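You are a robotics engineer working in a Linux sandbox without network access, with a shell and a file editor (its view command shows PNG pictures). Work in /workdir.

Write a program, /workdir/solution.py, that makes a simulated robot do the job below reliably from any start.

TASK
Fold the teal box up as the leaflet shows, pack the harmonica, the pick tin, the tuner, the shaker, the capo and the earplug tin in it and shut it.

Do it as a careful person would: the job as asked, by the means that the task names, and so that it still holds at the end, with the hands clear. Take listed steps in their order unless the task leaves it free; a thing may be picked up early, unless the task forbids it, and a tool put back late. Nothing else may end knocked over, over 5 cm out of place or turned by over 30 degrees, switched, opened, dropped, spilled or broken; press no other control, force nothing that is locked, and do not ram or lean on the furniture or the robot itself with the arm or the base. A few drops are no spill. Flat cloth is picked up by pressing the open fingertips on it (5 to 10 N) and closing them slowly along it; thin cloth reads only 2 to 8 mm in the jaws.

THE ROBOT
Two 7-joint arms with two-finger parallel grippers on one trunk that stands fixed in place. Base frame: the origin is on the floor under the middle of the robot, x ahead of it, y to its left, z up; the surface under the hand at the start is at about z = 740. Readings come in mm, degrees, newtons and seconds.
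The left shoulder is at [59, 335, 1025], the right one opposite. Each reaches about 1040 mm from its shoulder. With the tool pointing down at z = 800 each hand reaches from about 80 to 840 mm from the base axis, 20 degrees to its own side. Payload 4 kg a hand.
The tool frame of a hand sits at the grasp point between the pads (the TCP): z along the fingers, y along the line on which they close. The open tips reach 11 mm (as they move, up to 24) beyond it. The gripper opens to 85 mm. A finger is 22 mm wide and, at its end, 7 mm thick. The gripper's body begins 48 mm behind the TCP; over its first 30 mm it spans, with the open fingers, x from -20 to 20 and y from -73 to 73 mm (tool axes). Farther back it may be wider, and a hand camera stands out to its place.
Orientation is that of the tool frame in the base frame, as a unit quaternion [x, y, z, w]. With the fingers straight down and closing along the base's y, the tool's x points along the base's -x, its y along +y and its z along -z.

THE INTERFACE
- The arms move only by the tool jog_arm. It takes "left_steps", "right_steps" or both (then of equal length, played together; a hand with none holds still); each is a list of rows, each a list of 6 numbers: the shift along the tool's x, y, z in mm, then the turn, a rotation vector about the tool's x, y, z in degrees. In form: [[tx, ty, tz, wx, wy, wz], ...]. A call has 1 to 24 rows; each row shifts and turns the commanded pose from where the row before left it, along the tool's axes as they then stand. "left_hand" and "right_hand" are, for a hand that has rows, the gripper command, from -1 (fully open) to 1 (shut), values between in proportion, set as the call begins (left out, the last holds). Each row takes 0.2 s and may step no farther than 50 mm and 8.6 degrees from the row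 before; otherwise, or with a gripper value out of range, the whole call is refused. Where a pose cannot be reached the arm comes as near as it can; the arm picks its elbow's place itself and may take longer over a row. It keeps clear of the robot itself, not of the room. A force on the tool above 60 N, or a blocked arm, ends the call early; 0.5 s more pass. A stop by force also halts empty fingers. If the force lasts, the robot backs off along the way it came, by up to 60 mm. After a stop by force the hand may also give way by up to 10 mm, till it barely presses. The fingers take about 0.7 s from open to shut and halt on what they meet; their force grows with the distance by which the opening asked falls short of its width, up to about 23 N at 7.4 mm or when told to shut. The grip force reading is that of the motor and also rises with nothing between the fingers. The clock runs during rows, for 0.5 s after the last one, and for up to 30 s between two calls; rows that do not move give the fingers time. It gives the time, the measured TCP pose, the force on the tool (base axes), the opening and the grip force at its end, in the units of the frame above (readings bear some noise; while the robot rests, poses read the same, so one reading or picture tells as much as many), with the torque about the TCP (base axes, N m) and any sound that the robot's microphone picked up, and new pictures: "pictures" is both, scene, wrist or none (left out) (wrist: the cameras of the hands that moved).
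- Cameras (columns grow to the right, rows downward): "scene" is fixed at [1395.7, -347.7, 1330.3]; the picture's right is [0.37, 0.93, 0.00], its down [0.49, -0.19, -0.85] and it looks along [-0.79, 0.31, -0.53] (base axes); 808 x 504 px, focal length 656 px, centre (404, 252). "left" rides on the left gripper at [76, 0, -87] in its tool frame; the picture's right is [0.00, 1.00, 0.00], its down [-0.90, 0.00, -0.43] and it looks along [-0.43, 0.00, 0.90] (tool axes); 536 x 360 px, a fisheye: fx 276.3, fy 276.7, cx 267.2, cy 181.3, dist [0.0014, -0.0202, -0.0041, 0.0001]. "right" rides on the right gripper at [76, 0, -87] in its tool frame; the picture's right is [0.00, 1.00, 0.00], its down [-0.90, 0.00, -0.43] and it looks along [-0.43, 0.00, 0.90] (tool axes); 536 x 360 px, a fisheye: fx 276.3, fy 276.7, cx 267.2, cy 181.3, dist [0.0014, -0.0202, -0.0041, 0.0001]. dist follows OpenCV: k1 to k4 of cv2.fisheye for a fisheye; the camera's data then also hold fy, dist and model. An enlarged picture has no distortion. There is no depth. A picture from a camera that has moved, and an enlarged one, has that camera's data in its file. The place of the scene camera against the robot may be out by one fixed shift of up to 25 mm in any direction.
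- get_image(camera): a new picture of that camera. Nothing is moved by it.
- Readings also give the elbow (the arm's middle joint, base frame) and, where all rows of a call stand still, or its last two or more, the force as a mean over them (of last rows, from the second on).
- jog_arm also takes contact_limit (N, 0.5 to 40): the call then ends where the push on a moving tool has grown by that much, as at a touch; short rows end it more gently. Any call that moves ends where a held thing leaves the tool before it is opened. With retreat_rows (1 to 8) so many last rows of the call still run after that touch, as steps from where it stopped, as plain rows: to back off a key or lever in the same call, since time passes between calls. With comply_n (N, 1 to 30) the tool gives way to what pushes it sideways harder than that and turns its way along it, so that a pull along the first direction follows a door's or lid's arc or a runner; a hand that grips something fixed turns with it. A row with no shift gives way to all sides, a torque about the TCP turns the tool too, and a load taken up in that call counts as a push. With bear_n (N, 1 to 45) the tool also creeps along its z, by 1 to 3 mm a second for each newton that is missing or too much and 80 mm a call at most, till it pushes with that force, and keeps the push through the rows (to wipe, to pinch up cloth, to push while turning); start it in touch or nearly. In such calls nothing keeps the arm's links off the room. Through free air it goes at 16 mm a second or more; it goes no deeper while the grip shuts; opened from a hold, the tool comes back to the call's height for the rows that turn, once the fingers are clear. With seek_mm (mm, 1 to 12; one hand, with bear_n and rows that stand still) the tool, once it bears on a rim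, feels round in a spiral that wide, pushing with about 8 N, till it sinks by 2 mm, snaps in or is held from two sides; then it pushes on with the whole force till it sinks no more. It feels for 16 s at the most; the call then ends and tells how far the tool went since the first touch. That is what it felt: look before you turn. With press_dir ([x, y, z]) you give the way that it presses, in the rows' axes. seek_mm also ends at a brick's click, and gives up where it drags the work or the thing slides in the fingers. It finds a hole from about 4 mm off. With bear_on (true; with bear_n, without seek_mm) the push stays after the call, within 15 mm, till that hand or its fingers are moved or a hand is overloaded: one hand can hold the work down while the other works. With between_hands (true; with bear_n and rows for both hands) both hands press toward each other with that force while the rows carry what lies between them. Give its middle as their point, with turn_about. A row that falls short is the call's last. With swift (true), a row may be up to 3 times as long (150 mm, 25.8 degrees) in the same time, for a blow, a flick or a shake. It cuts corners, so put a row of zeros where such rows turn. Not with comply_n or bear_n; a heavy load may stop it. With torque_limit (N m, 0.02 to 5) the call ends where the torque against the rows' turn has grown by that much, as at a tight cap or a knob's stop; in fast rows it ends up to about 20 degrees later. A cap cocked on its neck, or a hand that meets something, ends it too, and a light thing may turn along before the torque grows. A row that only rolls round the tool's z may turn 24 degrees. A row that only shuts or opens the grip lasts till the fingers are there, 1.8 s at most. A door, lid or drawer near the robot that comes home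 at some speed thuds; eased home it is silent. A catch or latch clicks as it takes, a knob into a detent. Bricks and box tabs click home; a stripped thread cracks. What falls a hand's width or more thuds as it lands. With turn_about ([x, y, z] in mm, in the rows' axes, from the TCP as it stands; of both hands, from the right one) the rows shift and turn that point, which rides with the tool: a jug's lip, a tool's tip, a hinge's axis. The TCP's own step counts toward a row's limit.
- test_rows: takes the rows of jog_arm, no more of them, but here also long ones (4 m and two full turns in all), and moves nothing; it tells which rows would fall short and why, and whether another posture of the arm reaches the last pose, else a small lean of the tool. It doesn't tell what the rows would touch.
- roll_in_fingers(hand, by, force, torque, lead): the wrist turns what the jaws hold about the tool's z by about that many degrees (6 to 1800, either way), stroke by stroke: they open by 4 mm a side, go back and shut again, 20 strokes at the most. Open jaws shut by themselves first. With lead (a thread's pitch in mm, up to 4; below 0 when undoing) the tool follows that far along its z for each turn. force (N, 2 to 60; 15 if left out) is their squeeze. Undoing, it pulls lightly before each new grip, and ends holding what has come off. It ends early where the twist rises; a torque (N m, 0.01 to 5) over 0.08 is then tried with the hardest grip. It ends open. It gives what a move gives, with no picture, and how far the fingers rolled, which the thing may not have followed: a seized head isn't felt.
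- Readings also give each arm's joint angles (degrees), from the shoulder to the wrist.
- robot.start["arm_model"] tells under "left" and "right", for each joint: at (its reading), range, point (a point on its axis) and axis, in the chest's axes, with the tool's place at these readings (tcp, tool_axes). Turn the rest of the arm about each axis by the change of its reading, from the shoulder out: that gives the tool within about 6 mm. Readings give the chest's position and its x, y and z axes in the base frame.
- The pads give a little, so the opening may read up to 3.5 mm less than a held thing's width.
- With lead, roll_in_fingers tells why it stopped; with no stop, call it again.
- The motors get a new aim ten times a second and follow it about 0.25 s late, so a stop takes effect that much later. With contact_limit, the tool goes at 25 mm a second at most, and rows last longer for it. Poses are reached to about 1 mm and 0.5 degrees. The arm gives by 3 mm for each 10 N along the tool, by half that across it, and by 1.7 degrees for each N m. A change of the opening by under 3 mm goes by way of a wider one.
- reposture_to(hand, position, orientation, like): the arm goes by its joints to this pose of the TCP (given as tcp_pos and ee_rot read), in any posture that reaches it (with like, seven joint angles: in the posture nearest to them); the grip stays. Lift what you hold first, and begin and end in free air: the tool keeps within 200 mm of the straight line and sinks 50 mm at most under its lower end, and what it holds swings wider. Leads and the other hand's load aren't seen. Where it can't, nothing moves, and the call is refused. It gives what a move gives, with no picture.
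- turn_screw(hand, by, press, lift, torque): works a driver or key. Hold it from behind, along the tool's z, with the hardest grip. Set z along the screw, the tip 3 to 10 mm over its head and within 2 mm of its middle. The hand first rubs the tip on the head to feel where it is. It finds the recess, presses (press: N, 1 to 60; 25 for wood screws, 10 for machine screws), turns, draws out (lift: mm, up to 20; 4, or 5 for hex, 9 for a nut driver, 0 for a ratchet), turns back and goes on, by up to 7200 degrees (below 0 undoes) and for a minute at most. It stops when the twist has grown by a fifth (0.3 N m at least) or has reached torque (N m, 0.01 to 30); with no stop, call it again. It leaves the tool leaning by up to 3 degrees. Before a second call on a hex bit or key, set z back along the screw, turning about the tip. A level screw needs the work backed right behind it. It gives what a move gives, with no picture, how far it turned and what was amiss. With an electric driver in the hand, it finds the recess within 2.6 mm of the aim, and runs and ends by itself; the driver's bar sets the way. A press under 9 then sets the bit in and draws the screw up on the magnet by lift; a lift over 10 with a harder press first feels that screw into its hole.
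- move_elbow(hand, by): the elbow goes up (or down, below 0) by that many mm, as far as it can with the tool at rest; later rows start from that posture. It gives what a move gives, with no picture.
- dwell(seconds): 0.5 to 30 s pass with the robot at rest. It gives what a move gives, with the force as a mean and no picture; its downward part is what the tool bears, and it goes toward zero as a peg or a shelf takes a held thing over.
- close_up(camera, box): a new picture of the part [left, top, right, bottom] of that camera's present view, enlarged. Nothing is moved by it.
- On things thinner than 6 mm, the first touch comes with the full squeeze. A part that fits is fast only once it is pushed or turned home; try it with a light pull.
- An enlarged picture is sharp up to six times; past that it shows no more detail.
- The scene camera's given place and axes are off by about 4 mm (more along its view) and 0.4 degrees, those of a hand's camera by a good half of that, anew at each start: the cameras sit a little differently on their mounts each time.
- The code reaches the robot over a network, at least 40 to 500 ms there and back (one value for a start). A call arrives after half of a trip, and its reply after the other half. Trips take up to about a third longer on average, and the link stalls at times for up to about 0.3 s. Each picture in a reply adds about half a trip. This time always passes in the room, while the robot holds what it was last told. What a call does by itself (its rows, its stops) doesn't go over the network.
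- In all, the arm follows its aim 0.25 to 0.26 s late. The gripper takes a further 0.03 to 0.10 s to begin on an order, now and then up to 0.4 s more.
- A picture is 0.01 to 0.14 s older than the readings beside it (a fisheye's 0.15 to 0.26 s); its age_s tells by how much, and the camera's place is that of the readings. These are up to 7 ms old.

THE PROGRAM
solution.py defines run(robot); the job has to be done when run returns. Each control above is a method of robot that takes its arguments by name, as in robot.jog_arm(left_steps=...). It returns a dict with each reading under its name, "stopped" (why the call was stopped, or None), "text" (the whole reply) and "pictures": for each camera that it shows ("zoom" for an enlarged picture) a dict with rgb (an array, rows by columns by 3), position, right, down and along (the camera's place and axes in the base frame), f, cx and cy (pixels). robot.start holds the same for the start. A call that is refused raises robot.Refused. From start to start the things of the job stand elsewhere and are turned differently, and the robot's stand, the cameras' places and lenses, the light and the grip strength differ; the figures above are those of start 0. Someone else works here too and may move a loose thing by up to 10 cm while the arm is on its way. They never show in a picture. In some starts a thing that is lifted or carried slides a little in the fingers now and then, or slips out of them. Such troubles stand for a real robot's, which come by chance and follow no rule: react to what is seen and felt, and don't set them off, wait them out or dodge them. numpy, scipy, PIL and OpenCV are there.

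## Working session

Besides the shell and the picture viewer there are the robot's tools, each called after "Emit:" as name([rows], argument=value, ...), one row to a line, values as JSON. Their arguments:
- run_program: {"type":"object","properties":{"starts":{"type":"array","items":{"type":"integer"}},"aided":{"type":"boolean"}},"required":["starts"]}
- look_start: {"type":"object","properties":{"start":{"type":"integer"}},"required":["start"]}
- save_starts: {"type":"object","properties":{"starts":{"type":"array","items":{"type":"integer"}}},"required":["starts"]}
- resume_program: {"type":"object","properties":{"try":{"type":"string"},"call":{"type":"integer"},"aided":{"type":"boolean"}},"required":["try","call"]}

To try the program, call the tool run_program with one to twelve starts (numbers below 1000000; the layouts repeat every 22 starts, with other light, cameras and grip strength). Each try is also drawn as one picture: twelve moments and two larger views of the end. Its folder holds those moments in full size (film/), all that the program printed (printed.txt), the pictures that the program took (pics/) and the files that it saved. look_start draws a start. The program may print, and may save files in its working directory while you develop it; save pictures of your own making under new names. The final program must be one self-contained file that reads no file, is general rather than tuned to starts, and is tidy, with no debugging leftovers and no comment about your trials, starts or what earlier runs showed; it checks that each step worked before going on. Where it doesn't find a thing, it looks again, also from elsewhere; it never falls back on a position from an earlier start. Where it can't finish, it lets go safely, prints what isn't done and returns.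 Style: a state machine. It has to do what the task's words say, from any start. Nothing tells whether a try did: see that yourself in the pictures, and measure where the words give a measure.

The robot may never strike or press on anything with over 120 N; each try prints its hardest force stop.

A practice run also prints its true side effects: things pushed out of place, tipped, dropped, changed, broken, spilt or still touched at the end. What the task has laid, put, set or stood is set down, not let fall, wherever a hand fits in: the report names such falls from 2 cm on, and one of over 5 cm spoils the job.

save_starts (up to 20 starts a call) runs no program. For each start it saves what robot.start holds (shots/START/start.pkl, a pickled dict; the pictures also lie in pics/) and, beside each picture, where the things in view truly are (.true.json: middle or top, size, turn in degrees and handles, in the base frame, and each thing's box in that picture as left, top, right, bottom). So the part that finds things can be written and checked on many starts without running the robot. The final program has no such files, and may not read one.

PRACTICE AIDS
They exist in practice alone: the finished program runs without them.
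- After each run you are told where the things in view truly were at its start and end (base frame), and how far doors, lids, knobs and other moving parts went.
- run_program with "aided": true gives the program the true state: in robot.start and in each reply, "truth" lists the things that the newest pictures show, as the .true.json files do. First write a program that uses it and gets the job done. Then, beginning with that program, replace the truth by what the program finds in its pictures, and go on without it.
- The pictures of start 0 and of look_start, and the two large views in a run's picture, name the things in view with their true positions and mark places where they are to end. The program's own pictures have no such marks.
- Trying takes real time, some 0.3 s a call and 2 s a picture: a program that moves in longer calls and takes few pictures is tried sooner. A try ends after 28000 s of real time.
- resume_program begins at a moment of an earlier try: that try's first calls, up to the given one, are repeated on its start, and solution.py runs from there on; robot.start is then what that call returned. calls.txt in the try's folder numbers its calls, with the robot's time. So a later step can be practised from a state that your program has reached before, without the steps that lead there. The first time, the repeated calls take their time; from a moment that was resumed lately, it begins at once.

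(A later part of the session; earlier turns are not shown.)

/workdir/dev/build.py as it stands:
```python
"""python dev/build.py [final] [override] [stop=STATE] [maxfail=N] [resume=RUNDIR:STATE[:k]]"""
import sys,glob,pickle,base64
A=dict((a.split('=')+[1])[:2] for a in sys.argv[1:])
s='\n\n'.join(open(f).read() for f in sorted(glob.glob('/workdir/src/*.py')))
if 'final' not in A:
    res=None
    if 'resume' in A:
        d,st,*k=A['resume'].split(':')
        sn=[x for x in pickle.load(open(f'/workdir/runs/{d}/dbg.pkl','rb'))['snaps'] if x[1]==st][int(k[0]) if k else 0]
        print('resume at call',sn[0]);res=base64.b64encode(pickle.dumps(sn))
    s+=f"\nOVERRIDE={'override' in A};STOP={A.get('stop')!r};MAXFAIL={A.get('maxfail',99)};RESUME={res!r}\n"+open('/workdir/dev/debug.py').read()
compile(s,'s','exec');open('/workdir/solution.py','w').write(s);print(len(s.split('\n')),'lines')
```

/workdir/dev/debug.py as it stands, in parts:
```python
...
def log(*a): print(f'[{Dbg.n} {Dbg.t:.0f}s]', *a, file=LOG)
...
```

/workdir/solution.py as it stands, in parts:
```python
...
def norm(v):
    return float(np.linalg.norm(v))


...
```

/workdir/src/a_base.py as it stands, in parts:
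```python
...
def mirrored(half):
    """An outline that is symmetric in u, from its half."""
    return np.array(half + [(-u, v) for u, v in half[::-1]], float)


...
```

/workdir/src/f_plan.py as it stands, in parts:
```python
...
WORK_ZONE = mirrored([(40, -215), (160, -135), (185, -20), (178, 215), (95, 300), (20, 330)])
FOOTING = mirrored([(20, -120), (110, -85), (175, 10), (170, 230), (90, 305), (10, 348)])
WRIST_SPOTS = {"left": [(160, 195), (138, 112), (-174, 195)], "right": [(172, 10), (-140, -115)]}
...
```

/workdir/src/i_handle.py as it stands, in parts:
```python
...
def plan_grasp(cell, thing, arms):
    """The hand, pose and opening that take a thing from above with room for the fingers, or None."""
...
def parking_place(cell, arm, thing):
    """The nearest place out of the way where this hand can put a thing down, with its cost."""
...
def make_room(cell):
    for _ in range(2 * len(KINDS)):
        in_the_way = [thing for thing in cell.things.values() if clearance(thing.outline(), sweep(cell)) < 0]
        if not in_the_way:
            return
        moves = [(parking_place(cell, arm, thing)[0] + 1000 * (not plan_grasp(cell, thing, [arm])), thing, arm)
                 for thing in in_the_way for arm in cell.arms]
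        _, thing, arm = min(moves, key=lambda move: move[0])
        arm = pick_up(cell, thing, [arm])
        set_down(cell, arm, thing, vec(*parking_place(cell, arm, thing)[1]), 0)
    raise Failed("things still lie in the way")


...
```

View /workdir/pics/m.png

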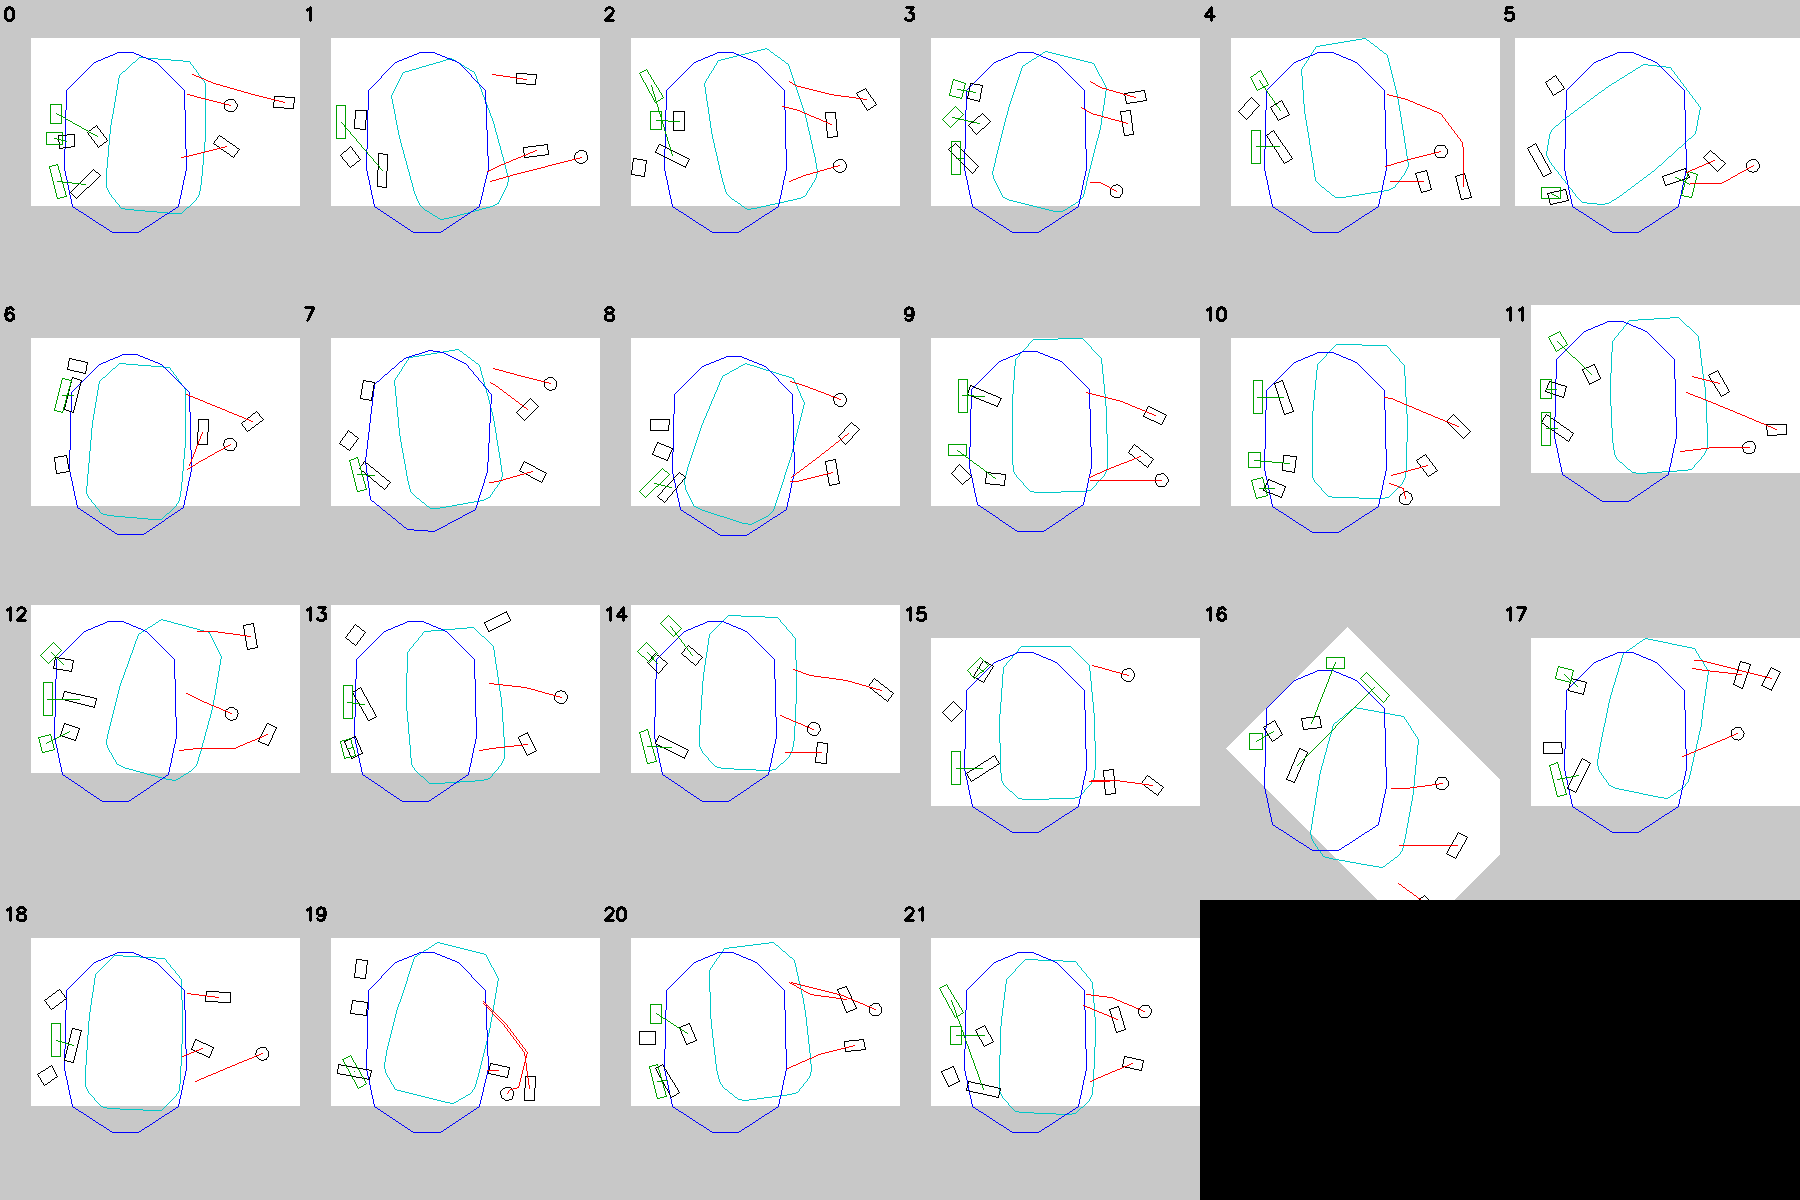

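```bash
cd /workdir; python - <<'E'
def sub(f,a,b):
    s=open(f).read(); assert s.count(a)==1,(f,a,s.count(a)); open(f,'w').write(s.replace(a,b))
sub('src/f_plan.py','FOOTING = mirrored([(20, -120)','FOOTING = mirrored([(10, -135)')
sub('src/i_handle.py','''        moves = [(parking_place(cell, arm, thing)[0] + 1000 * (not plan_grasp(cell, thing, [arm])), thing, arm)
                 for thing in in_the_way for arm in cell.arms]''','''        moves = [(parking_place(cell, arm, thing)[0] + 0.1 * norm(thing.middle - arm.shoulder)
                  + 1000 * (not plan_grasp(cell, thing, [arm])), thing, arm)
                 for thing in in_the_way for arm in cell.arms]''')
E
cat > dev/ed.py <<'E'
def sub(f,a,b):
    import glob
    f=glob.glob(f'/workdir/src/{f}_*.py')[0] if len(f)==1 else f
    s=open(f).read(); assert s.count(a)==1,(f,a,s.count(a)); open(f,'w').write(s.replace(a,b))
def between(f,a,b,new):
    import glob
    f=glob.glob(f'/workdir/src/{f}_*.py')[0]
    s=open(f).read(); i=s.index(a); j=s.index(b,i+1) if b else len(s); open(f,'w').write(s[:i]+new+s[j:])
E
python dev/build.py override maxfail=2
```

```text
1621 lines
```

Emit:
run_program(starts=[19,0,12,16], aided=true)

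```text
start 19: the program ran to its end; ended at 485 s after 295 calls; force stops 0; side effects: none; picture: runs/032_start19/film.png
truly, at the start (base frame, mm): teal box middle [569.0, -30.0, 741.0], turned -14.0 degrees; harmonica middle [315.0, -121.0, 750.0], turned -10.0 degrees; teal box inside top [569.0, -28.0, 743.0], turned -14.0 degrees; pick tin middle [335.0, 191.0, 748.0], turned 82.0 degrees; tuner middle [329.0, 73.0, 751.0], turned -8.0 degrees; shaker middle [753.0, -117.0, 750.0], turned 168.0 degrees; capo middle [846.0, -171.0, 749.0], turned -92.0 degrees; earplug tin middle [778.0, -187.0, 749.0], turned 123.0 degrees; teal box left lid wing middle [507.0, 179.0, 741.0], turned to 0.0 degrees (shut 90.0, open 0.0); leaflet middle [565.0, 384.0, 873.0], turned 0.0 degrees; teal box inner wall middle [533.0, -174.0, 741.0], turned to 0.0 degrees (shut 90.0, open 0.0); teal box wall top middle [540.0, -148.0, 741.0], turned to -0.0 degrees (shut 90.0, open 0.0); teal box left back ear middle [475.0, 91.0, 741.0], turned to 0.0 degrees (shut 90.0, open 0.0); teal box lid middle [613.0, 150.0, 741.0], turned to -0.0 degrees (shut 90.0, open 0.0); teal box front wall middle [546.0, -122.0, 741.0], turned to -0.0 degrees (shut 90.0, open 0.0); teal box lid flap middle [634.0, 233.0, 741.0], turned to 0.0 degrees (shut 90.0, open 0.0)
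truly, at the end (base frame, mm): teal box middle [538.0, -70.0, 741.0], turned -1.0 degrees; harmonica middle [315.0, -119.0, 750.0], turned 120.0 degrees; teal box inside top [538.0, -68.0, 743.0], turned -1.0 degrees; pick tin middle [335.0, 191.0, 748.0], turned 82.0 degrees; tuner middle [329.0, 73.0, 751.0], turned -8.0 degrees; shaker middle [753.0, -117.0, 750.0], turned 168.0 degrees; capo middle [846.0, -171.0, 749.0], turned -92.0 degrees; earplug tin middle [778.0, -187.0, 749.0], turned 123.0 degrees; teal box inner wall middle [537.0, -151.0, 796.0], turned to 42.7 degrees (shut 90.0, open 0.0); teal box right back ear middle [615.0, 4.0, 770.0], turned to 75.4 degrees (shut 90.0, open 0.0); teal box left back ear middle [463.0, 5.0, 770.0], turned to 78.6 degrees (shut 90.0, open 0.0); teal box wall top middle [536.0, -171.0, 781.0], turned to 54.6 degrees (shut 90.0, open 0.0); teal box right side middle [639.0, -71.0, 765.0], turned to 78.5 degrees (shut 90.0, open 0.0); teal box left side middle [436.0, -68.0, 765.0], turned to 77.8 degrees (shut 90.0, open 0.0); teal box back wall middle [539.0, 25.0, 742.0], turned to 0.0 degrees (shut 90.0, open 0.0); teal box right front ear middle [610.0, -145.0, 770.0], turned to 77.5 degrees (shut 90.0, open 0.0)
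truly, parts that move: teal box left lid wing turns from 90 (shut) to 0 (open) degrees: 0 at the start, 0 to 0.2 on the way, 0.2 at the end; teal box inner wall turns from 90 (shut) to 0 (open) degrees: 0 at the start, -0.5 to 84.7 on the way, 42.7 at the end; teal box wall top turns from 90 (shut) to 0 (open) degrees: -0 at the start, -0 to 97.2 on the way, 54.6 at the end; teal box left back ear turns from 90 (shut) to 0 (open) degrees: 0 at the start, -0.5 to 151.7 on the way, 78.6 at the end; teal box lid turns from 90 (shut) to 0 (open) degrees: -0 at the start, -0.7 to -0 on the way, -0.1 at the end; teal box front wall turns from 90 (shut) to 0 (open) degrees: -0 at the start, -0.1 to 90.9 on the way, 49.2 at the end; teal box lid flap turns from 90 (shut) to 0 (open) degrees: 0 at the start, 0 to 0.2 on the way, 0.2 at the end; teal box back wall turns from 90 (shut) to 0 (open) degrees: -0 at the start, -0 to 0.6 on the way, 0 at the end
Trying to roll the front wall over the ears: the front wall jams as it is rolled over.
Trying to roll the front wall over the ears: the rolled front wall is 20 mm thick.
Trying to roll the front wall over the ears: the rolled front wall is 18 mm thick.

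start 0: the program ran to its end; ended at 449 s after 260 calls; force stops 0; side effects: none; picture: runs/032_start0/film.png
truly, at the start (base frame, mm): teal box middle [623.0, -70.0, 741.0], turned -5.0 degrees; harmonica middle [408.0, -158.0, 750.0], turned 44.0 degrees; teal box inside top [623.0, -68.0, 743.0], turned -5.0 degrees; pick tin middle [445.0, -14.0, 748.0], turned 128.0 degrees; tuner middle [352.0, -28.0, 751.0], turned -176.0 degrees; shaker middle [1011.0, 89.0, 750.0], turned 177.0 degrees; capo middle [837.0, -44.0, 749.0], turned -37.0 degrees; earplug tin middle [849.0, 80.0, 749.0], turned 67.0 degrees; teal box left lid wing middle [531.0, 127.0, 741.0], turned to 0.0 degrees (shut 90.0, open 0.0); leaflet middle [626.0, 379.0, 873.0], turned 1.0 degrees; teal box lid flap middle [647.0, 200.0, 741.0], turned to 0.0 degrees (shut 90.0, open 0.0); teal box lid middle [640.0, 115.0, 741.0], turned to -0.0 degrees (shut 90.0, open 0.0); teal box left back ear middle [512.0, 35.0, 741.0], turned to 0.0 degrees (shut 90.0, open 0.0); teal box back wall middle [632.0, 25.0, 741.0], turned to -0.0 degrees (shut 90.0, open 0.0); teal box left side middle [504.0, -59.0, 741.0], turned to 0.0 degrees (shut 90.0, open 0.0); teal box left front ear middle [495.0, -156.0, 741.0], turned to -0.0 degrees (shut 90.0, open 0.0)
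truly, at the end (base frame, mm): teal box middle [537.0, -72.0, 741.0], turned 1.0 degrees; harmonica middle [330.0, -150.0, 750.0], turned 105.0 degrees; teal box inside top [537.0, -70.0, 743.0], turned 1.0 degrees; pick tin middle [320.0, 45.0, 748.0], turned 90.0 degrees; tuner middle [311.0, -31.0, 751.0], turned 180.0 degrees; shaker middle [1011.0, 89.0, 750.0], turned 177.0 degrees; capo middle [837.0, -44.0, 749.0], turned -37.0 degrees; earplug tin middle [849.0, 80.0, 749.0], turned 67.0 degrees; teal box right front ear middle [622.0, -147.0, 776.0], turned to 72.9 degrees (shut 90.0, open 0.0); teal box left front ear middle [461.0, -153.0, 772.0], turned to 67.1 degrees (shut 90.0, open 0.0); teal box right back ear middle [621.0, 7.0, 774.0], turned to 72.0 degrees (shut 90.0, open 0.0); teal box front wall middle [540.0, -167.0, 742.0], turned to 0.2 degrees (shut 90.0, open 0.0); teal box left side middle [434.0, -75.0, 764.0], turned to 72.1 degrees (shut 90.0, open 0.0); teal box wall top middle [540.0, -194.0, 742.0], turned to -0.0 degrees (shut 90.0, open 0.0); teal box right side middle [645.0, -69.0, 762.0], turned to 61.5 degrees (shut 90.0, open 0.0); teal box inner wall middle [541.0, -220.0, 742.0], turned to -0.0 degrees (shut 90.0, open 0.0)
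truly, parts that move: teal box left lid wing turns from 90 (shut) to 0 (open) degrees: 0 at the start, 0 to 0.4 on the way, 0.4 at the end; teal box lid flap turns from 90 (shut) to 0 (open) degrees: 0 at the start, 0 to 0.3 on the way, 0.2 at the end; teal box lid turns from 90 (shut) to 0 (open) degrees: -0 at the start, -0.6 to -0 on the way, -0.2 at the end; teal box left back ear turns from 90 (shut) to 0 (open) degrees: 0 at the start, -0.6 to 0.2 on the way, -0.5 at the end; teal box back wall turns from 90 (shut) to 0 (open) degrees: -0 at the start, -0 to 0.5 on the way, 0.1 at the end; teal box left side turns from 90 (shut) to 0 (open) degrees: 0 at the start, 0 to 132.9 on the way, 72.1 at the end; teal box left front ear turns from 90 (shut) to 0 (open) degrees: -0 at the start, -0.3 to 128 on the way, 67.1 at the end; teal box right lid wing turns from 90 (shut) to 0 (open) degrees: 0 at the start, 0 to 0.5 on the way, 0.4 at the end
Trying to slide the blank within reach: give rows for one hand, or as many for the one as for the other.
Trying to fold the ears in: the far back ear springs back to 71 degrees.
Trying to fold the ears in: the far back ear springs back to 72 degrees.

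start 12: the program ran to its end; ended at 541 s after 337 calls; force stops 0; side effects: none; picture: runs/032_start12/film.png
truly, at the start (base frame, mm): teal box middle [637.0, 41.0, 741.0], turned -15.0 degrees; harmonica middle [390.0, 99.0, 750.0], turned -14.0 degrees; teal box inside top [638.0, 43.0, 743.0], turned -15.0 degrees; pick tin middle [342.0, 205.0, 748.0], turned -10.0 degrees; tuner middle [362.0, 1.0, 751.0], turned -19.0 degrees; shaker middle [961.0, -7.0, 750.0], turned 65.0 degrees; capo middle [909.0, 290.0, 749.0], turned -81.0 degrees; earplug tin middle [852.0, 55.0, 749.0], turned 93.0 degrees; leaflet middle [627.0, 495.0, 873.0], turned 0.0 degrees; teal box left lid wing middle [581.0, 252.0, 741.0], turned to 0.0 degrees (shut 90.0, open 0.0); teal box left front ear middle [496.0, -21.0, 741.0], turned to -0.0 degrees (shut 90.0, open 0.0); teal box inner wall middle [598.0, -102.0, 741.0], turned to -0.0 degrees (shut 90.0, open 0.0); teal box wall top middle [605.0, -76.0, 741.0], turned to -0.0 degrees (shut 90.0, open 0.0); teal box left back ear middle [547.0, 164.0, 741.0], turned to 0.0 degrees (shut 90.0, open 0.0); teal box front wall middle [612.0, -50.0, 741.0], turned to -0.0 degrees (shut 90.0, open 0.0); teal box lid flap middle [709.0, 303.0, 741.0], turned to 0.0 degrees (shut 90.0, open 0.0)
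truly, at the end (base frame, mm): teal box middle [508.0, 20.0, 741.0], turned -1.0 degrees; harmonica middle [295.0, 99.0, 750.0], turned -90.0 degrees; teal box inside top [508.0, 21.0, 743.0], turned -1.0 degrees; pick tin middle [295.0, 205.0, 748.0], turned 90.0 degrees; tuner middle [298.0, -70.0, 751.0], turned 105.0 degrees; shaker middle [961.0, -7.0, 750.0], turned 65.0 degrees; capo middle [909.0, 290.0, 749.0], turned -81.0 degrees; earplug tin middle [852.0, 55.0, 749.0], turned 93.0 degrees; teal box inner wall middle [506.0, -64.0, 799.0], turned to 70.3 degrees (shut 90.0, open 0.0); teal box right back ear middle [586.0, 92.0, 770.0], turned to 77.8 degrees (shut 90.0, open 0.0); teal box left back ear middle [434.0, 96.0, 770.0], turned to 77.1 degrees (shut 90.0, open 0.0); teal box wall top middle [506.0, -82.0, 782.0], turned to 21.5 degrees (shut 90.0, open 0.0); teal box right side middle [610.0, 17.0, 765.0], turned to 78.3 degrees (shut 90.0, open 0.0); teal box left side middle [407.0, 22.0, 765.0], turned to 78.8 degrees (shut 90.0, open 0.0); teal box back wall middle [511.0, 115.0, 742.0], turned to 0.0 degrees (shut 90.0, open 0.0); teal box right front ear middle [580.0, -56.0, 770.0], turned to 78.4 degrees (shut 90.0, open 0.0)
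truly, parts that move: teal box left lid wing turns from 90 (shut) to 0 (open) degrees: 0 at the start, 0 to 0.4 on the way, 0.3 at the end; teal box left front ear turns from 90 (shut) to 0 (open) degrees: -0 at the start, -1.4 to 128 on the way, 78.8 at the end; teal box inner wall turns from 90 (shut) to 0 (open) degrees: -0 at the start, -1.9 to 122 on the way, 70.3 at the end; teal box wall top turns from 90 (shut) to 0 (open) degrees: -0 at the start, -1.3 to 41.2 on the way, 21.5 at the end; teal box left back ear turns from 90 (shut) to 0 (open) degrees: 0 at the start, -1.4 to 149.6 on the way, 77.1 at the end; teal box front wall turns from 90 (shut) to 0 (open) degrees: -0 at the start, -0.2 to 94.7 on the way, 51.9 at the end; teal box lid flap turns from 90 (shut) to 0 (open) degrees: 0 at the start, 0 to 0.3 on the way, 0.3 at the end; teal box lid turns from 90 (shut) to 0 (open) degrees: -0 at the start, -0.7 to -0 on the way, -0.2 at the end
Trying to roll the front wall over the ears: the right hand was stopped: stopped in row 2 (right hand): the held thing left the tool; the commanded pose is now the measured one.
Trying to roll the front wall over the ears: the right hand was stopped: stopped in row 2 (right hand): the held thing left the tool; the commanded pose is now the measured one.
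Trying to roll the front wall over the ears: the rolled front wall is 20 mm thick.

start 16: the program ran to its end; ended at 320 s after 191 calls; force stops 0; side effects: none; picture: runs/032_start16/film.png
truly, at the start (base frame, mm): teal box middle [643.0, -226.0, 741.0], turned -10.0 degrees; harmonica middle [444.0, -102.0, 750.0], turned -113.0 degrees; teal box inside top [643.0, -224.0, 743.0], turned -10.0 degrees; pick tin middle [488.0, 27.0, 748.0], turned -172.0 degrees; tuner middle [372.0, 3.0, 751.0], turned -56.0 degrees; shaker middle [839.0, -527.0, 750.0], turned -47.0 degrees; capo middle [929.0, -343.0, 749.0], turned 60.0 degrees; earplug tin middle [884.0, -156.0, 749.0], turned 106.0 degrees; teal box left lid wing middle [567.0, -22.0, 741.0], turned to 0.0 degrees (shut 90.0, open 0.0); teal box inner wall middle [618.0, -372.0, 741.0], turned to 0.0 degrees (shut 90.0, open 0.0); teal box left back ear middle [541.0, -112.0, 741.0], turned to 0.0 degrees (shut 90.0, open 0.0); teal box wall top middle [622.0, -346.0, 741.0], turned to -0.0 degrees (shut 90.0, open 0.0); teal box left front ear middle [508.0, -301.0, 741.0], turned to -0.0 degrees (shut 90.0, open 0.0); teal box front wall middle [627.0, -320.0, 741.0], turned to -0.0 degrees (shut 90.0, open 0.0); teal box lid middle [675.0, -43.0, 741.0], turned to -0.0 degrees (shut 90.0, open 0.0); teal box lid flap middle [689.0, 41.0, 741.0], turned to 0.0 degrees (shut 90.0, open 0.0)
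truly, at the end (base frame, mm): teal box middle [537.0, -147.0, 741.0], turned 1.0 degrees; harmonica middle [679.0, 134.0, 750.0], turned -45.0 degrees; teal box inside top [537.0, -146.0, 743.0], turned 1.0 degrees; pick tin middle [562.0, 209.0, 748.0], turned -180.0 degrees; tuner middle [323.0, -24.0, 751.0], turned -90.0 degrees; shaker middle [839.0, -527.0, 750.0], turned -47.0 degrees; capo middle [929.0, -343.0, 749.0], turned 60.0 degrees; earplug tin middle [884.0, -156.0, 749.0], turned 106.0 degrees; teal box right back ear middle [638.0, -52.0, 764.0], turned to -0.7 degrees (shut 90.0, open 0.0); teal box right lid wing middle [645.0, 42.0, 742.0], turned to 0.3 degrees (shut 90.0, open 0.0); teal box right side middle [639.0, -146.0, 765.0], turned to 76.8 degrees (shut 90.0, open 0.0); teal box back wall middle [536.0, -52.0, 742.0], turned to 0.2 degrees (shut 90.0, open 0.0); teal box lid middle [535.0, 38.0, 742.0], turned to -0.3 degrees (shut 90.0, open 0.0); teal box right front ear middle [613.0, -223.0, 771.0], turned to 72.6 degrees (shut 90.0, open 0.0); teal box lid flap middle [534.0, 123.0, 742.0], turned to 0.2 degrees (shut 90.0, open 0.0); teal box left back ear middle [432.0, -54.0, 764.0], turned to -0.5 degrees (shut 90.0, open 0.0)
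truly, parts that move: teal box left lid wing turns from 90 (shut) to 0 (open) degrees: 0 at the start, 0 to 0.6 on the way, 0.6 at the end; teal box inner wall turns from 90 (shut) to 0 (open) degrees: 0 at the start, 0 to 0 on the way, -0 at the end; teal box left back ear turns from 90 (shut) to 0 (open) degrees: 0 at the start, -0.5 to 0.6 on the way, -0.5 at the end; teal box wall top turns from 90 (shut) to 0 (open) degrees: -0 at the start, -0 to -0 on the way, -0 at the end; teal box left front ear turns from 90 (shut) to 0 (open) degrees: -0 at the start, -0.3 to 130 on the way, 65.4 at the end; teal box front wall turns from 90 (shut) to 0 (open) degrees: -0 at the start, -0 to 0.4 on the way, 0.2 at the end; teal box lid turns from 90 (shut) to 0 (open) degrees: -0 at the start, -0.5 to -0 on the way, -0.3 at the end; teal box lid flap turns from 90 (shut) to 0 (open) degrees: 0 at the start, 0 to 0.2 on the way, 0.2 at the end
Trying to slide the blank within reach: give rows for one hand, or as many for the one as for the other.
Trying to fold the ears in: the left hand fell short of its aim.
Trying to make room again: the left hand fell short of its aim.
```

```bash
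cd /workdir; grep -v '   \. ' runs/032_start19/log.txt | cut -c1-210 | sed 's#/look/track##'; echo; grep -A40 'STATE front wall' runs/032_start19/log.txt | head -40 | grep '   \. ' | sed 's/front_wall\///; s/ e \[.*\]//' | cut -c1-170 | tail -22
```

```text
[0 0s] STATE survey None
[13 29s]  fit survey/spot_things/find_thing v4 pick tin [334.  194.   82.1] 0.88 err [-1.  3.] 0 z [740.0, 757.0] tilt 0
[13 29s]  fit survey/spot_things/find_thing v4 tuner [328.   75.5  -9. ] 0.83 err [-1.   2.5] -1 z [740.0, 762.0] tilt 0
[13 29s]  fit survey/spot_things/find_thing v4 shaker [ 752.5 -115.   -11.2] 0.77 err [-0.5  2. ] 1 z [740.0, 761.0] tilt 0
[13 29s]  fit survey/spot_things/find_thing v4 capo [ 845.  -169.    87.8] 0.71 err [-1.  2.] -0 z [740.0, 759.0] tilt 0
[13 29s]  fit survey/spot_things/find_thing v4 capo [1070.   -14.    87.8] 0.47 err [224. 157.] -0 z [740.0, 759.0] tilt 0
[13 29s]  fit survey/spot_things/find_thing v4 earplug tin [ 776.5 -185.     0. ] 0.78 err [-1.5  2. ] 57 z [740.0, 759.0] tilt 0
[13 29s]  fit survey/spot_things/find_thing v4 harmonica [1077.    12.5  -85.5] 0.44 err [762.  133.5] -76 z [740.0, 760.0] tilt 0
[13 29s]  fit survey/spot_things/find_thing v4 harmonica [ 314.  -120.5  -10.1] 0.44 err [-1.   0.5] -0 z [740.0, 760.0] tilt 0
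[27 66s] STATE make room [535. -75.   0.]
[29 70s]  fit make_room/pick_up/recheck v11 harmonica [ 314.5 -121.5  -10.1] 0.47 err [-0.5 -0.5] -0 z [740.0, 760.0] tilt 0
[31 72s]  fit make_room/pick_up/recheck v12 harmonica [ 313.5 -121.   -10.1] 0.43 err [-1.5  0. ] -0 z [740.0, 760.0] tilt 0
[36 81s]  fit make_room/set_down v13 harmonica [ 316.  -119.5  -58.9] 0.40 err [ 2.  -0.5] 2 z [766.0, 787.0] tilt 0
[41 88s]  fit make_room/set_down/recheck v14 harmonica [ 314.5 -118.5  -60. ] 0.42 err [-0.5  0.5] 0 z [740.0, 760.0] tilt 0
[41 88s] STATE centre [535. -75.   0.]
[46 97s] LOOK centre v15 [] True q 0.00 0.0s x=568 y=-30 yaw=-14
[55 109s] LOOK centre v18 [] True q 0.00 0.0s x=542 y=-66 yaw=-5
[64 119s] LOOK centre v21 [] True q 0.00 0.0s x=535 y=-72 yaw=-2
[64 119s] STATE sides [535. -75.   0.]
[71 126s] LOOK sides/crease/hold v24 [] True q 0.00 0.0s x=535 y=-72 yaw=-2
[89 160s] LOOK sides/crease v27 ['ns'] True q 0.00 0.0s ns=0(78) x=541 y=-72
[107 195s] LOOK sides/crease v30 ['fs'] True q 0.00 0.0s ns=77 fs=0(78) x=536 y=-72
[107 195s] STATE ears [535. -75.   0.]
[116 209s] LOOK ears/crease v33 ['ffe'] True q 0.00 0.0s ns=77 fs=79 ffe=-0(73) x=536 y=-72
[125 224s] LOOK ears/crease v36 ['nfe'] True q 0.00 0.0s ns=75 nfe=-0(68) fs=80 ffe=74 x=536 y=-72
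[134 235s] LOOK ears/crease/hold v39 [] True q 0.00 0.0s ns=73 nfe=69 fs=80(79) ffe=72 x=537 y=-72
[143 250s] LOOK ears/crease v42 ['fbe'] True q 0.00 0.0s ns=73(74) nfe=68 fs=76(63) ffe=68(73) fbe=-1(75) x=537 y=-72
[152 266s] LOOK ears/crease v45 ['nbe'] True q 0.00 0.0s ns=64 nfe=68 nbe=-0(79) fs=65(63) ffe=71(73) fbe=75 x=536 y=-72
[152 266s] STATE front wall [535. -75.   0.]
[161 278s] LOOK front_wall/crease/hold v48 [] True q 0.00 0.0s ns=64 nfe=69 nbe=79 fs=64 ffe=73 fbe=75 x=536 y=-72
[167 286s] LOOK front_wall/crease v51 ['ns'] True q 0.00 0.0s ns=78 nfe=69 nbe=79 fs=63 ffe=74 fbe=75 x=536 y=-72
[173 294s] LOOK front_wall/crease v54 ['fs'] True q 0.00 0.0s ns=77 nfe=69 nbe=79 fs=79 ffe=75(73) fbe=76 x=536 y=-72
[191 323s] LOOK front_wall v57 ['iw'] True q 0.00 0.0s fw=0(3) wt=-0(37) iw=-0(24) ns=78 nfe=72 nbe=79 fs=80 ffe=74 fbe=75 x=538 y=-67
[207 343s] LOOK front_wall v60 ['fw'] True q 0.00 0.0s fw=3(37) wt=37(35) iw=24 ns=71 nfe=72 nbe=79 fs=74 ffe=74 fbe=75 x=538 y=-67
[219 364s] FAILED front wall the front wall jams as it is rolled over
[226 374s] STATE clear again [535. -75.   0.]
[231 381s] LOOK <lambda>/look_again/track v63 ['fw', 'wt', 'iw'] True q 0.00 0.0s fw=51(49) wt=43(54) iw=30(26) ns=80(78) nfe=91(77) nbe=78 fs=80(78) ffe=88(77) fbe=75 x=538 y=-70
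[231 381s]  fit <lambda>/look_again/spot_things/find_thing v65 pick tin [334.  191.5  82.1] 0.88 err [-1.   0.5] 0 z [740.0, 757.0] tilt 0
[231 381s]  fit <lambda>/look_again/spot_things/find_thing v65 pick tin [334.  191.5  82.1] 0.88 err [-1.   0.5] 0 z [740.0, 757.0] tilt 0
[231 381s]  fit <lambda>/look_again/spot_things/find_thing v65 tuner [328.   73.5 -10.1] 0.85 err [-1.   0.5] -2 z [740.0, 762.0] tilt 0
[231 381s]  fit <lambda>/look_again/spot_things/find_thing v65 tuner [328.   73.5 -10.1] 0.85 err [-1.   0.5] -2 z [740.0, 762.0] tilt 0
[231 381s]  fit <lambda>/look_again/spot_things/find_thing v65 shaker [ 751.  -116.   -12.4] 0.72 err [-2.  1.] -0 z [740.0, 761.0] tilt 0
[231 381s]  fit <lambda>/look_again/spot_things/find_thing v65 shaker [ 751.  -116.   -12.4] 0.72 err [-2.  1.] -0 z [740.0, 761.0] tilt 0
[231 381s]  fit <lambda>/look_again/spot_things/find_thing v65 capo [ 844.5 -170.5   88.9] 0.69 err [-1.5  0.5] 1 z [740.0, 759.0] tilt 0
[231 381s]  fit <lambda>/look_again/spot_things/find_thing v65 capo [ 844.5 -170.5   88.9] 0.69 err [-1.5  0.5] 1 z [740.0, 759.0] tilt 0
[231 381s]  fit <lambda>/look_again/spot_things/find_thing v65 earplug tin [ 775.5 -186.     0. ] 0.83 err [-2.5  1. ] 57 z [740.0, 759.0] tilt 0
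[231 381s]  fit <lambda>/look_again/spot_things/find_thing v65 earplug tin [ 775.5 -186.     0. ] 0.83 err [-2.5  1. ] 57 z [740.0, 759.0] tilt 0
[231 381s]  fit <lambda>/look_again/spot_things/find_thing v65 harmonica [ 313.  -119.5  -59.6] 0.45 err [-2.  -0.5] 0 z [740.0, 760.0] tilt 0
[231 381s]  fit <lambda>/look_again/spot_things/find_thing v65 harmonica [ 313.  -119.5  -59.6] 0.45 err [-2.  -0.5] 0 z [740.0, 760.0] tilt 0
[231 381s] STATE front wall [535. -75.   0.]
[238 395s] LOOK front_wall/hold v66 [] True q 0.00 0.1s fw=48 wt=54 iw=29(26) ns=77 nfe=77 nbe=79 fs=80 ffe=78 fbe=75 x=538 y=-70
[254 420s] FAILED front wall the rolled front wall is 20 mm thick
[261 431s] STATE clear again [535. -75.   0.]
[266 437s] LOOK <lambda>/look_again/track v69 ['fw', 'wt', 'iw'] True q 0.00 0.0s fw=50 wt=59(55) iw=31(38) ns=80(78) nfe=81(77) nbe=78 fs=80(78) ffe=82(78) fbe=74 x=537 y=-71
[266 437s]  fit <lambda>/look_again/spot_things/find_thing v71 pick tin [334.  191.5  82.1] 0.87 err [-1.   0.5] 0 z [740.0, 757.0] tilt 0
[266 437s]  fit <lambda>/look_again/spot_things/find_thing v71 pick tin [334.  191.5  82.1] 0.87 err [-1.   0.5] 0 z [740.0, 757.0] tilt 0
[266 437s]  fit <lambda>/look_again/spot_things/find_thing v71 tuner [328.   73.  -10.1] 0.85 err [-1.  0.] -2 z [740.0, 762.0] tilt 0
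[266 437s]  fit <lambda>/look_again/spot_things/find_thing v71 tuner [328.   73.  -10.1] 0.85 err [-1.  0.] -2 z [740.0, 762.0] tilt 0
[266 437s]  fit <lambda>/look_again/spot_things/find_thing v71 shaker [ 751.  -116.   -12.4] 0.72 err [-2.  1.] -0 z [740.0, 761.0] tilt 0
[266 437s]  fit <lambda>/look_again/spot_things/find_thing v71 shaker [ 751.  -116.   -12.4] 0.72 err [-2.  1.] -0 z [740.0, 761.0] tilt 0
[266 437s]  fit <lambda>/look_again/spot_things/find_thing v71 capo [ 844.5 -170.5   87.8] 0.69 err [-1.5  0.5] -0 z [740.0, 759.0] tilt 0
[266 437s]  fit <lambda>/look_again/spot_things/find_thing v71 capo [ 844.5 -170.5   87.8] 0.69 err [-1.5  0.5] -0 z [740.0, 759.0] tilt 0
[266 437s]  fit <lambda>/look_again/spot_things/find_thing v71 earplug tin [ 775.5 -186.     0. ] 0.83 err [-2.5  1. ] 57 z [740.0, 759.0] tilt 0
[266 437s]  fit <lambda>/look_again/spot_things/find_thing v71 earplug tin [ 775.5 -186.     0. ] 0.83 err [-2.5  1. ] 57 z [740.0, 759.0] tilt 0
[266 437s]  fit <lambda>/look_again/spot_things/find_thing v71 harmonica [ 311.5 -120.   -59.6] 0.45 err [-3.5 -1. ] 0 z [740.0, 760.0] tilt 0
[266 437s]  fit <lambda>/look_again/spot_things/find_thing v71 harmonica [ 311.5 -120.   -59.6] 0.45 err [-3.5 -1. ] 0 z [740.0, 760.0] tilt 0
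[266 437s] STATE front wall [535. -75.   0.]
[274 452s] LOOK front_wall/hold v72 [] True q 0.00 0.0s fw=52(49) wt=52(55) iw=36(38) ns=77 nfe=77 nbe=79 fs=80 ffe=79(78) fbe=76 x=538 y=-70
[288 474s] FAILED front wall the rolled front wall is 18 mm thick
[295 485s] STATE clear again [535. -75.   0.]
[295 485s] END stopped

[175 301s]   . lift_edge/descend/trace R tip [ 0.8 -188.5 3.3] F [ 0.7 -1. -0.4] g 0 
[176 302s]   . lift_edge/trace R tip [ 0.7 -188.6 3.7] F [0.2 0. 0.7] g 0 
[177 303s]   . lift_edge/settle R tip [ 0.7 -188.6 3.6] F [ 0.7 -0.2 -0.6] g 0 
[178 304s]   . lift_edge/settle R tip [ 0.1 -186.3 4.5] F [ 0.4 0.3 -0.6] g 0 
[179 305s]   . lift_edge/settle R tip [ 0.2 -187.5 3.9] F [0.5 0.6 0.2] g 0 
[180 306s]   . lift_edge/shift R tip [ -0.1 -188. -2.5] F [-0.3 0.9 -1. ] g 0 
[181 307s]   . lift_edge/shift R tip [ -0. -187.1 -0.6] F [ 1. -0.3 -0.4] g 0 
[182 309s]   . lift_edge/press R tip [ 0.4 -181.1 -0.4] F [ -0.5 -15.1 1.5] g 0 
[183 311s]   . lift_edge/press R tip [ 0.3 -178.8 11.9] F [ 0.7 -15.1 1.2] g 0 
[184 313s]   . lift_edge/press R tip [ 0.4 -170.8 28.8] F [ -1.9 -14.5 5. ] g 0 
[185 315s]   . lift_edge/press R tip [ 0.8 -152.2 42.6] F [-2. -6.4 8.8] g 0 
[186 316s]   . lift_edge/shift R tip [ 0.8 -185.8 45.6] F [ 0.3 -0.2 -0.3] g 0 
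[187 320s]   . trace R tip [ -0.6 -114.2 31.1] F [-1.8 -8.1 2.5] g 0 
[188 323s]   . trace R tip [ -1. -165.6 86.2] F [ 0.9 -0.5 -0.1] g 0 
[192 326s]   . lift_edge/descend/approach/travel R tip [ 0.8 -163. 27.4] F [0.3 0.3 0. ] g 0 
[193 327s]   . lift_edge/descend/trace R tip [ -0.5 -163.3 2.9] F [0.2 0. 1. ] g 0 
[194 328s]   . lift_edge/trace R tip [ 0.2 -138.6 3.7] F [-0.1 -1.8 1.1] g 0 
[195 329s]   . lift_edge/settle R tip [ 0.2 -138.7 3.6] F [-0.2 -1.4 0.3] g 0 
[196 330s]   . lift_edge/settle R tip [ 0.3 -140.1 4.3] F [-0.8 -0.8 0.3] g 0 
[197 331s]   . lift_edge/settle R tip [ 0.2 -138.7 4.2] F [ 0.3 -1.4 1.1] g 0 
[198 333s]   . lift_edge/shift R tip [ -0.5 -139. 0.2] F [ 0.4 -0.7 0.3] g 0 
[199 335s]   . lift_edge/press R tip [ -0.6 -133.6 0.3] F [ -0.1 -15. 1. ] g 0 
```

```bash
cd /workdir; cat > dev/lg.sh <<'E'
#!/bin/bash
# lg.sh RUN from to : move lines between call numbers
awk -v a=$2 -v b=$3 '{n=substr($1,2)+0} n>=a && n<=b' /workdir/runs/$1/log.txt | grep -v 'find_thing' | sed -E 's/\] +\. ([a-z_<>]+\/)*([a-z_]+\/[a-z_]+)/] \2/; s/; the commanded pose is now the measured one//; s/\[ /[/g' | ( [ -z "$4" ] && sed -E 's/ e \[[^]]*\]//g' || cat ) | cut -c1-230
E
chmod +x dev/lg.sh; dev/lg.sh 032_start19 200 219; echo; grep -n 'FAILED' runs/032_start12/log.txt | head -1 | cut -c1-40; grep -E 'roll_over|LOOK front_wall ' runs/032_start12/log.txt | head -16 | sed -E 's/ e \[[^]]*\]//g; s/front_wall\///'| cut -c1-170; echo;  grep -B3 FAILED runs/032_start16/log.txt | cut -c1-420 | tail -9
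```

```text
[200 337s] lift_edge/press R tip [-0.5 -129.7 12.4] F [-2.5 -15.3 1.7] g 0 
[201 339s] lift_edge/press R tip [-0.6 -118.5 30.3] F [-2.7 -11.7 6.8] g 0 
[202 340s] lift_edge/press R tip [0. -92.2 32.7] F [-0.3 -4. 2.1] g 0 
[203 342s] lift_edge/shift R tip [-1.3 -130.4 40.9] F [-0.6 -0.7 0.2] g 0 
[204 343s] front_wall/shift R tip [0.2 -130.6 82.1] F [0.7 0.3 -0.3] g 0 
[207 343s] LOOK front_wall/look/track v60 ['fw'] True q 0.00 0.0s fw=3(37) wt=37(35) iw=24 ns=71 nfe=72 nbe=79 fs=74 ffe=74 fbe=75 x=538 y=-67
[208 348s] approach/travel R tip [-0.5 -128.2 96.9] F [0.1 0. 0.1] g 46 
[209 349s] roll_over/settle R tip [-0.9 -134. 47.8] F [-0.6 0.6 0.1] g 46 
[210 350s] roll_over/settle R tip [-0.2 -134.2 48.6] F [-0.2 0.4 0.2] g 46 
[211 353s] front_wall/roll_over R tip [0.2 -60.2 51.9] F [-0.4 -3.7 1.9] g 47 
[212 355s] front_wall/roll_over R tip [0.4 -56.3 44.2] F [0.8 -1.3 3.8] g 44 
[213 357s] front_wall/roll_over R tip [0.5 -56.1 39.8] F [-0. 1.5 8.2] g 40 
[214 358s] front_wall/roll_over R tip [0.4 -58.1 30.7] F [0.4 0.7 3.7] g 37 
[215 359s] front_wall/roll_over R tip [0.5 -57. 24.2] F [-0.9 1.7 3.3] g 35 
[216 361s] front_wall/roll_over R tip [1.1 -58.7 20.7] F [-0.4 0.3 2.2] g 32 !! stopped in row 3 (right hand): the held thing left the tool
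[217 362s] front_wall/roll_over R tip [1.2 -59.5 18.6] F [-0.5 1.5 0.4] g 30 !! stopped in row 2 (right hand): the held thing left the tool
[218 363s] front_wall/roll_over R tip [1.3 -58.7 18.4] F [0.7 4.4 0.9] g 36 !! stopped in row 2 (right hand): the held thing left the tool
[219 364s] front_wall/roll_over R tip [1.2 -59.8 15.2] F [-0.9 2.7 -0.6] g 29 !! stopped in row 2 (right hand): the held thing left the tool
[219 364s] FAILED front wall the front wall jams as it is rolled over

230:[260 422s] FAILED front wall the rig
[247 395s]   . roll_over/approach/travel R tip [ -0.9 -129.7 98.8] F [ 0.8 -0.2 0.2] g 46 
[248 397s]   . roll_over/settle R tip [ -1. -134.4 48.5] F [-0.2 -0. 0. ] g 46 
[249 398s]   . roll_over/settle R tip [ -0.6 -134.3 48.7] F [-0.1 -0.3 -0.2] g 46 
[250 398s]   . roll_over/settle R tip [ -0.9 -133.4 49.7] F [-0.1 0.3 0.4] g 46 
[251 401s]   . roll_over R tip [ 1.1 -62.2 52.2] F [-0.8 -5.9 3. ] g 46 
[252 403s]   . roll_over R tip [ 1. -56.3 46.4] F [-0.6 -0.2 6.7] g 44 
[253 404s]   . roll_over R tip [ 1.3 -55.5 47.4] F [-5.1 -1.1 20.5] g 41 
[254 406s]   . roll_over R tip [ 1.4 -52.2 48.7] F [-6.2 0.6 32.3] g 40 
[255 407s]   . roll_over R tip [ 1.3 -51.8 48.9] F [-10.2 -1.4 44.1] g 38 
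[256 408s]   . roll_over R tip [ 2.6 -53.1 31.6] F [ 1. 2.9 18.4] g 54 
[257 409s]   . roll_over R tip [ 1.5 -65.5 17.2] F [ 0.5 -0.7 7.8] g 45 
[258 414s]   . roll_over/grip R tip [ 1.6 -66. 17.1] F [ 1.3 -2.3 8.1] g 44 
[259 421s]   . roll_over/grip R tip [ 1.6 -66. 19.1] F [ 1.4 -0.4 2.7] g 40 
[260 422s]   . roll_over/shift R tip [ 2.6 -68.8 52.2] F [ 1. -1. 5.9] g 32 !! stopped in row 2 (right hand): the held thing left the tool; the commanded pose is now the 
[281 456s]   . roll_over/approach/travel R tip [ 0. -129.8 99.4] F [-0.2 0.3 0. ] g 46 
[282 458s]   . roll_over/settle R tip [ -0.5 -136.6 50.5] F [ 0.1 0. -0.8] g 46 

[177 301s]   . ears/crease/hold/press R tip [ -0.2 -35.5 3. ] F [ 1.7 -0.4 31.9] g 0 e [ 370 -382 1305] 
[180 301s] LOOK ears/crease/hold/look/track v53 [] True q 0.00 0.0s ns=70 nfe=66 fs=78 ffe=72 x=537 y=-148
[181 305s]   . ears/crease/fold_ear/descend/approach/travel L tip [123.7 113.7 87.2] F [ 0.6 -0.6 1. ] g 0 e [ 419 128 1108] !! left hand out of reach, approached as far as the arm can: row 5 (row 5: joint 4 at its end (1 is at the shoulder); short by 9.0 mm and 1.0 degrees)
[181 305s] FAILED ears the left hand fell short of its aim
--
[187 314s] STATE clear again [ 530. -145.    0.]
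[188 316s]   . <lambda>/look_again/tour/travel R tip [-107. -116.2 367.2] F [-0.1 0.7 0. ] g 85 e [ 67 -336 1446] 
[189 318s]   . <lambda>/look_again/tour/travel L tip [121. 115.6 131.2] F [-0.4 -0.8 0.4] g 85 e [ 415 132 1133] !! left hand out of reach, approached as far as the arm can: row 1 (row 1: joint 4 at its end (1 is at the shoulder); short by 22.0 mm and 0.0 degrees)
[189 318s] FAILED clear again the left hand fell short of its aim
```

```bash
cd /workdir; grep -E 'fold_ear L|LOOK ears' runs/032_start0/log.txt | head -10 | sed -E 's/ears\/crease\///'| cut -c1-220;  grep -E 'fold_ear L' runs/032_start19/log.txt | head -4 | sed -E 's/ears\/crease\///'| cut -c1-220; grep -h '!!' runs/032_*/log.txt | sed 's/.*!!//' | sed -E 's/[0-9]+/N/g' | cut -c1-150 | sort | uniq -c | sort -rn | head -20
```

```text
[160 279s] LOOK look/track v47 ['ffe'] True q 0.00 0.0s ns=79 fs=70(69) ffe=-0(73) x=538 y=-71
[169 294s] LOOK look/track v50 ['nfe'] True q 0.00 0.0s ns=73 nfe=-0(67) fs=69 ffe=74 x=537 y=-71
[180 308s] LOOK hold/look/track v53 [] True q 0.00 0.0s ns=72 nfe=67 fs=70 ffe=72 x=537 y=-71
[183 320s]   . fold_ear L tip [65. 40.5 5.9] F [-0.8 0.1 -0.1] g 0 e [ 331 64 1206] 
[184 322s]   . fold_ear L tip [65. 40.5 5.9] F [-0.3 -0.1 0.3] g 0 e [ 331 64 1206] 
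[185 324s]   . fold_ear L tip [ 73.7 107.1 16.9] F [-4.3 3.8 16.2] g 0 e [ 339 94 1235] 
[186 326s]   . fold_ear L tip [ 78.1 111.7 86. ] F [-0. -0.7 0.2] g 0 e [ 329 109 1256] 
[189 326s] LOOK look/track v56 ['fbe'] True q 0.00 0.0s ns=73 nfe=67 fs=63 ffe=72 fbe=-0(70) x=537 y=-71
[192 336s]   . fold_ear L tip [64.1 35.9 6. ] F [-1. -0.4 0.4] g 0 e [ 327 62 1205] 
[193 338s]   . fold_ear L tip [64.1 35.9 5.9] F [ 0.3 -0.2 0.7] g 0 e [ 329 60 1204] 
[137 245s]   . fold_ear L tip [65.2 38. 4.2] F [ 0.1 -0.1 0.4] g 0 e [ 329 60 1202] 
[138 247s]   . fold_ear L tip [65.2 38. 4.2] F [-0.4 -0. -1. ] g 0 e [ 329 60 1202] 
[139 249s]   . fold_ear L tip [ 74.5 102.4 18.5] F [-4.4 2.5 18.4] g 0 e [ 345 93 1225] 
[140 250s]   . fold_ear L tip [ 78.7 108.3 84.8] F [ 0.5 -0.7 -0.9] g 0 e [ 344 106 1243] 
     11  stopped in row N (right hand): the held thing left the tool; the commanded pose is now the measured one
      6  left hand out of reach, approached as far as the arm can: row N (row N: joint N at its end (N is at the shoulder); short by N.N mm and N.N degrees)
```

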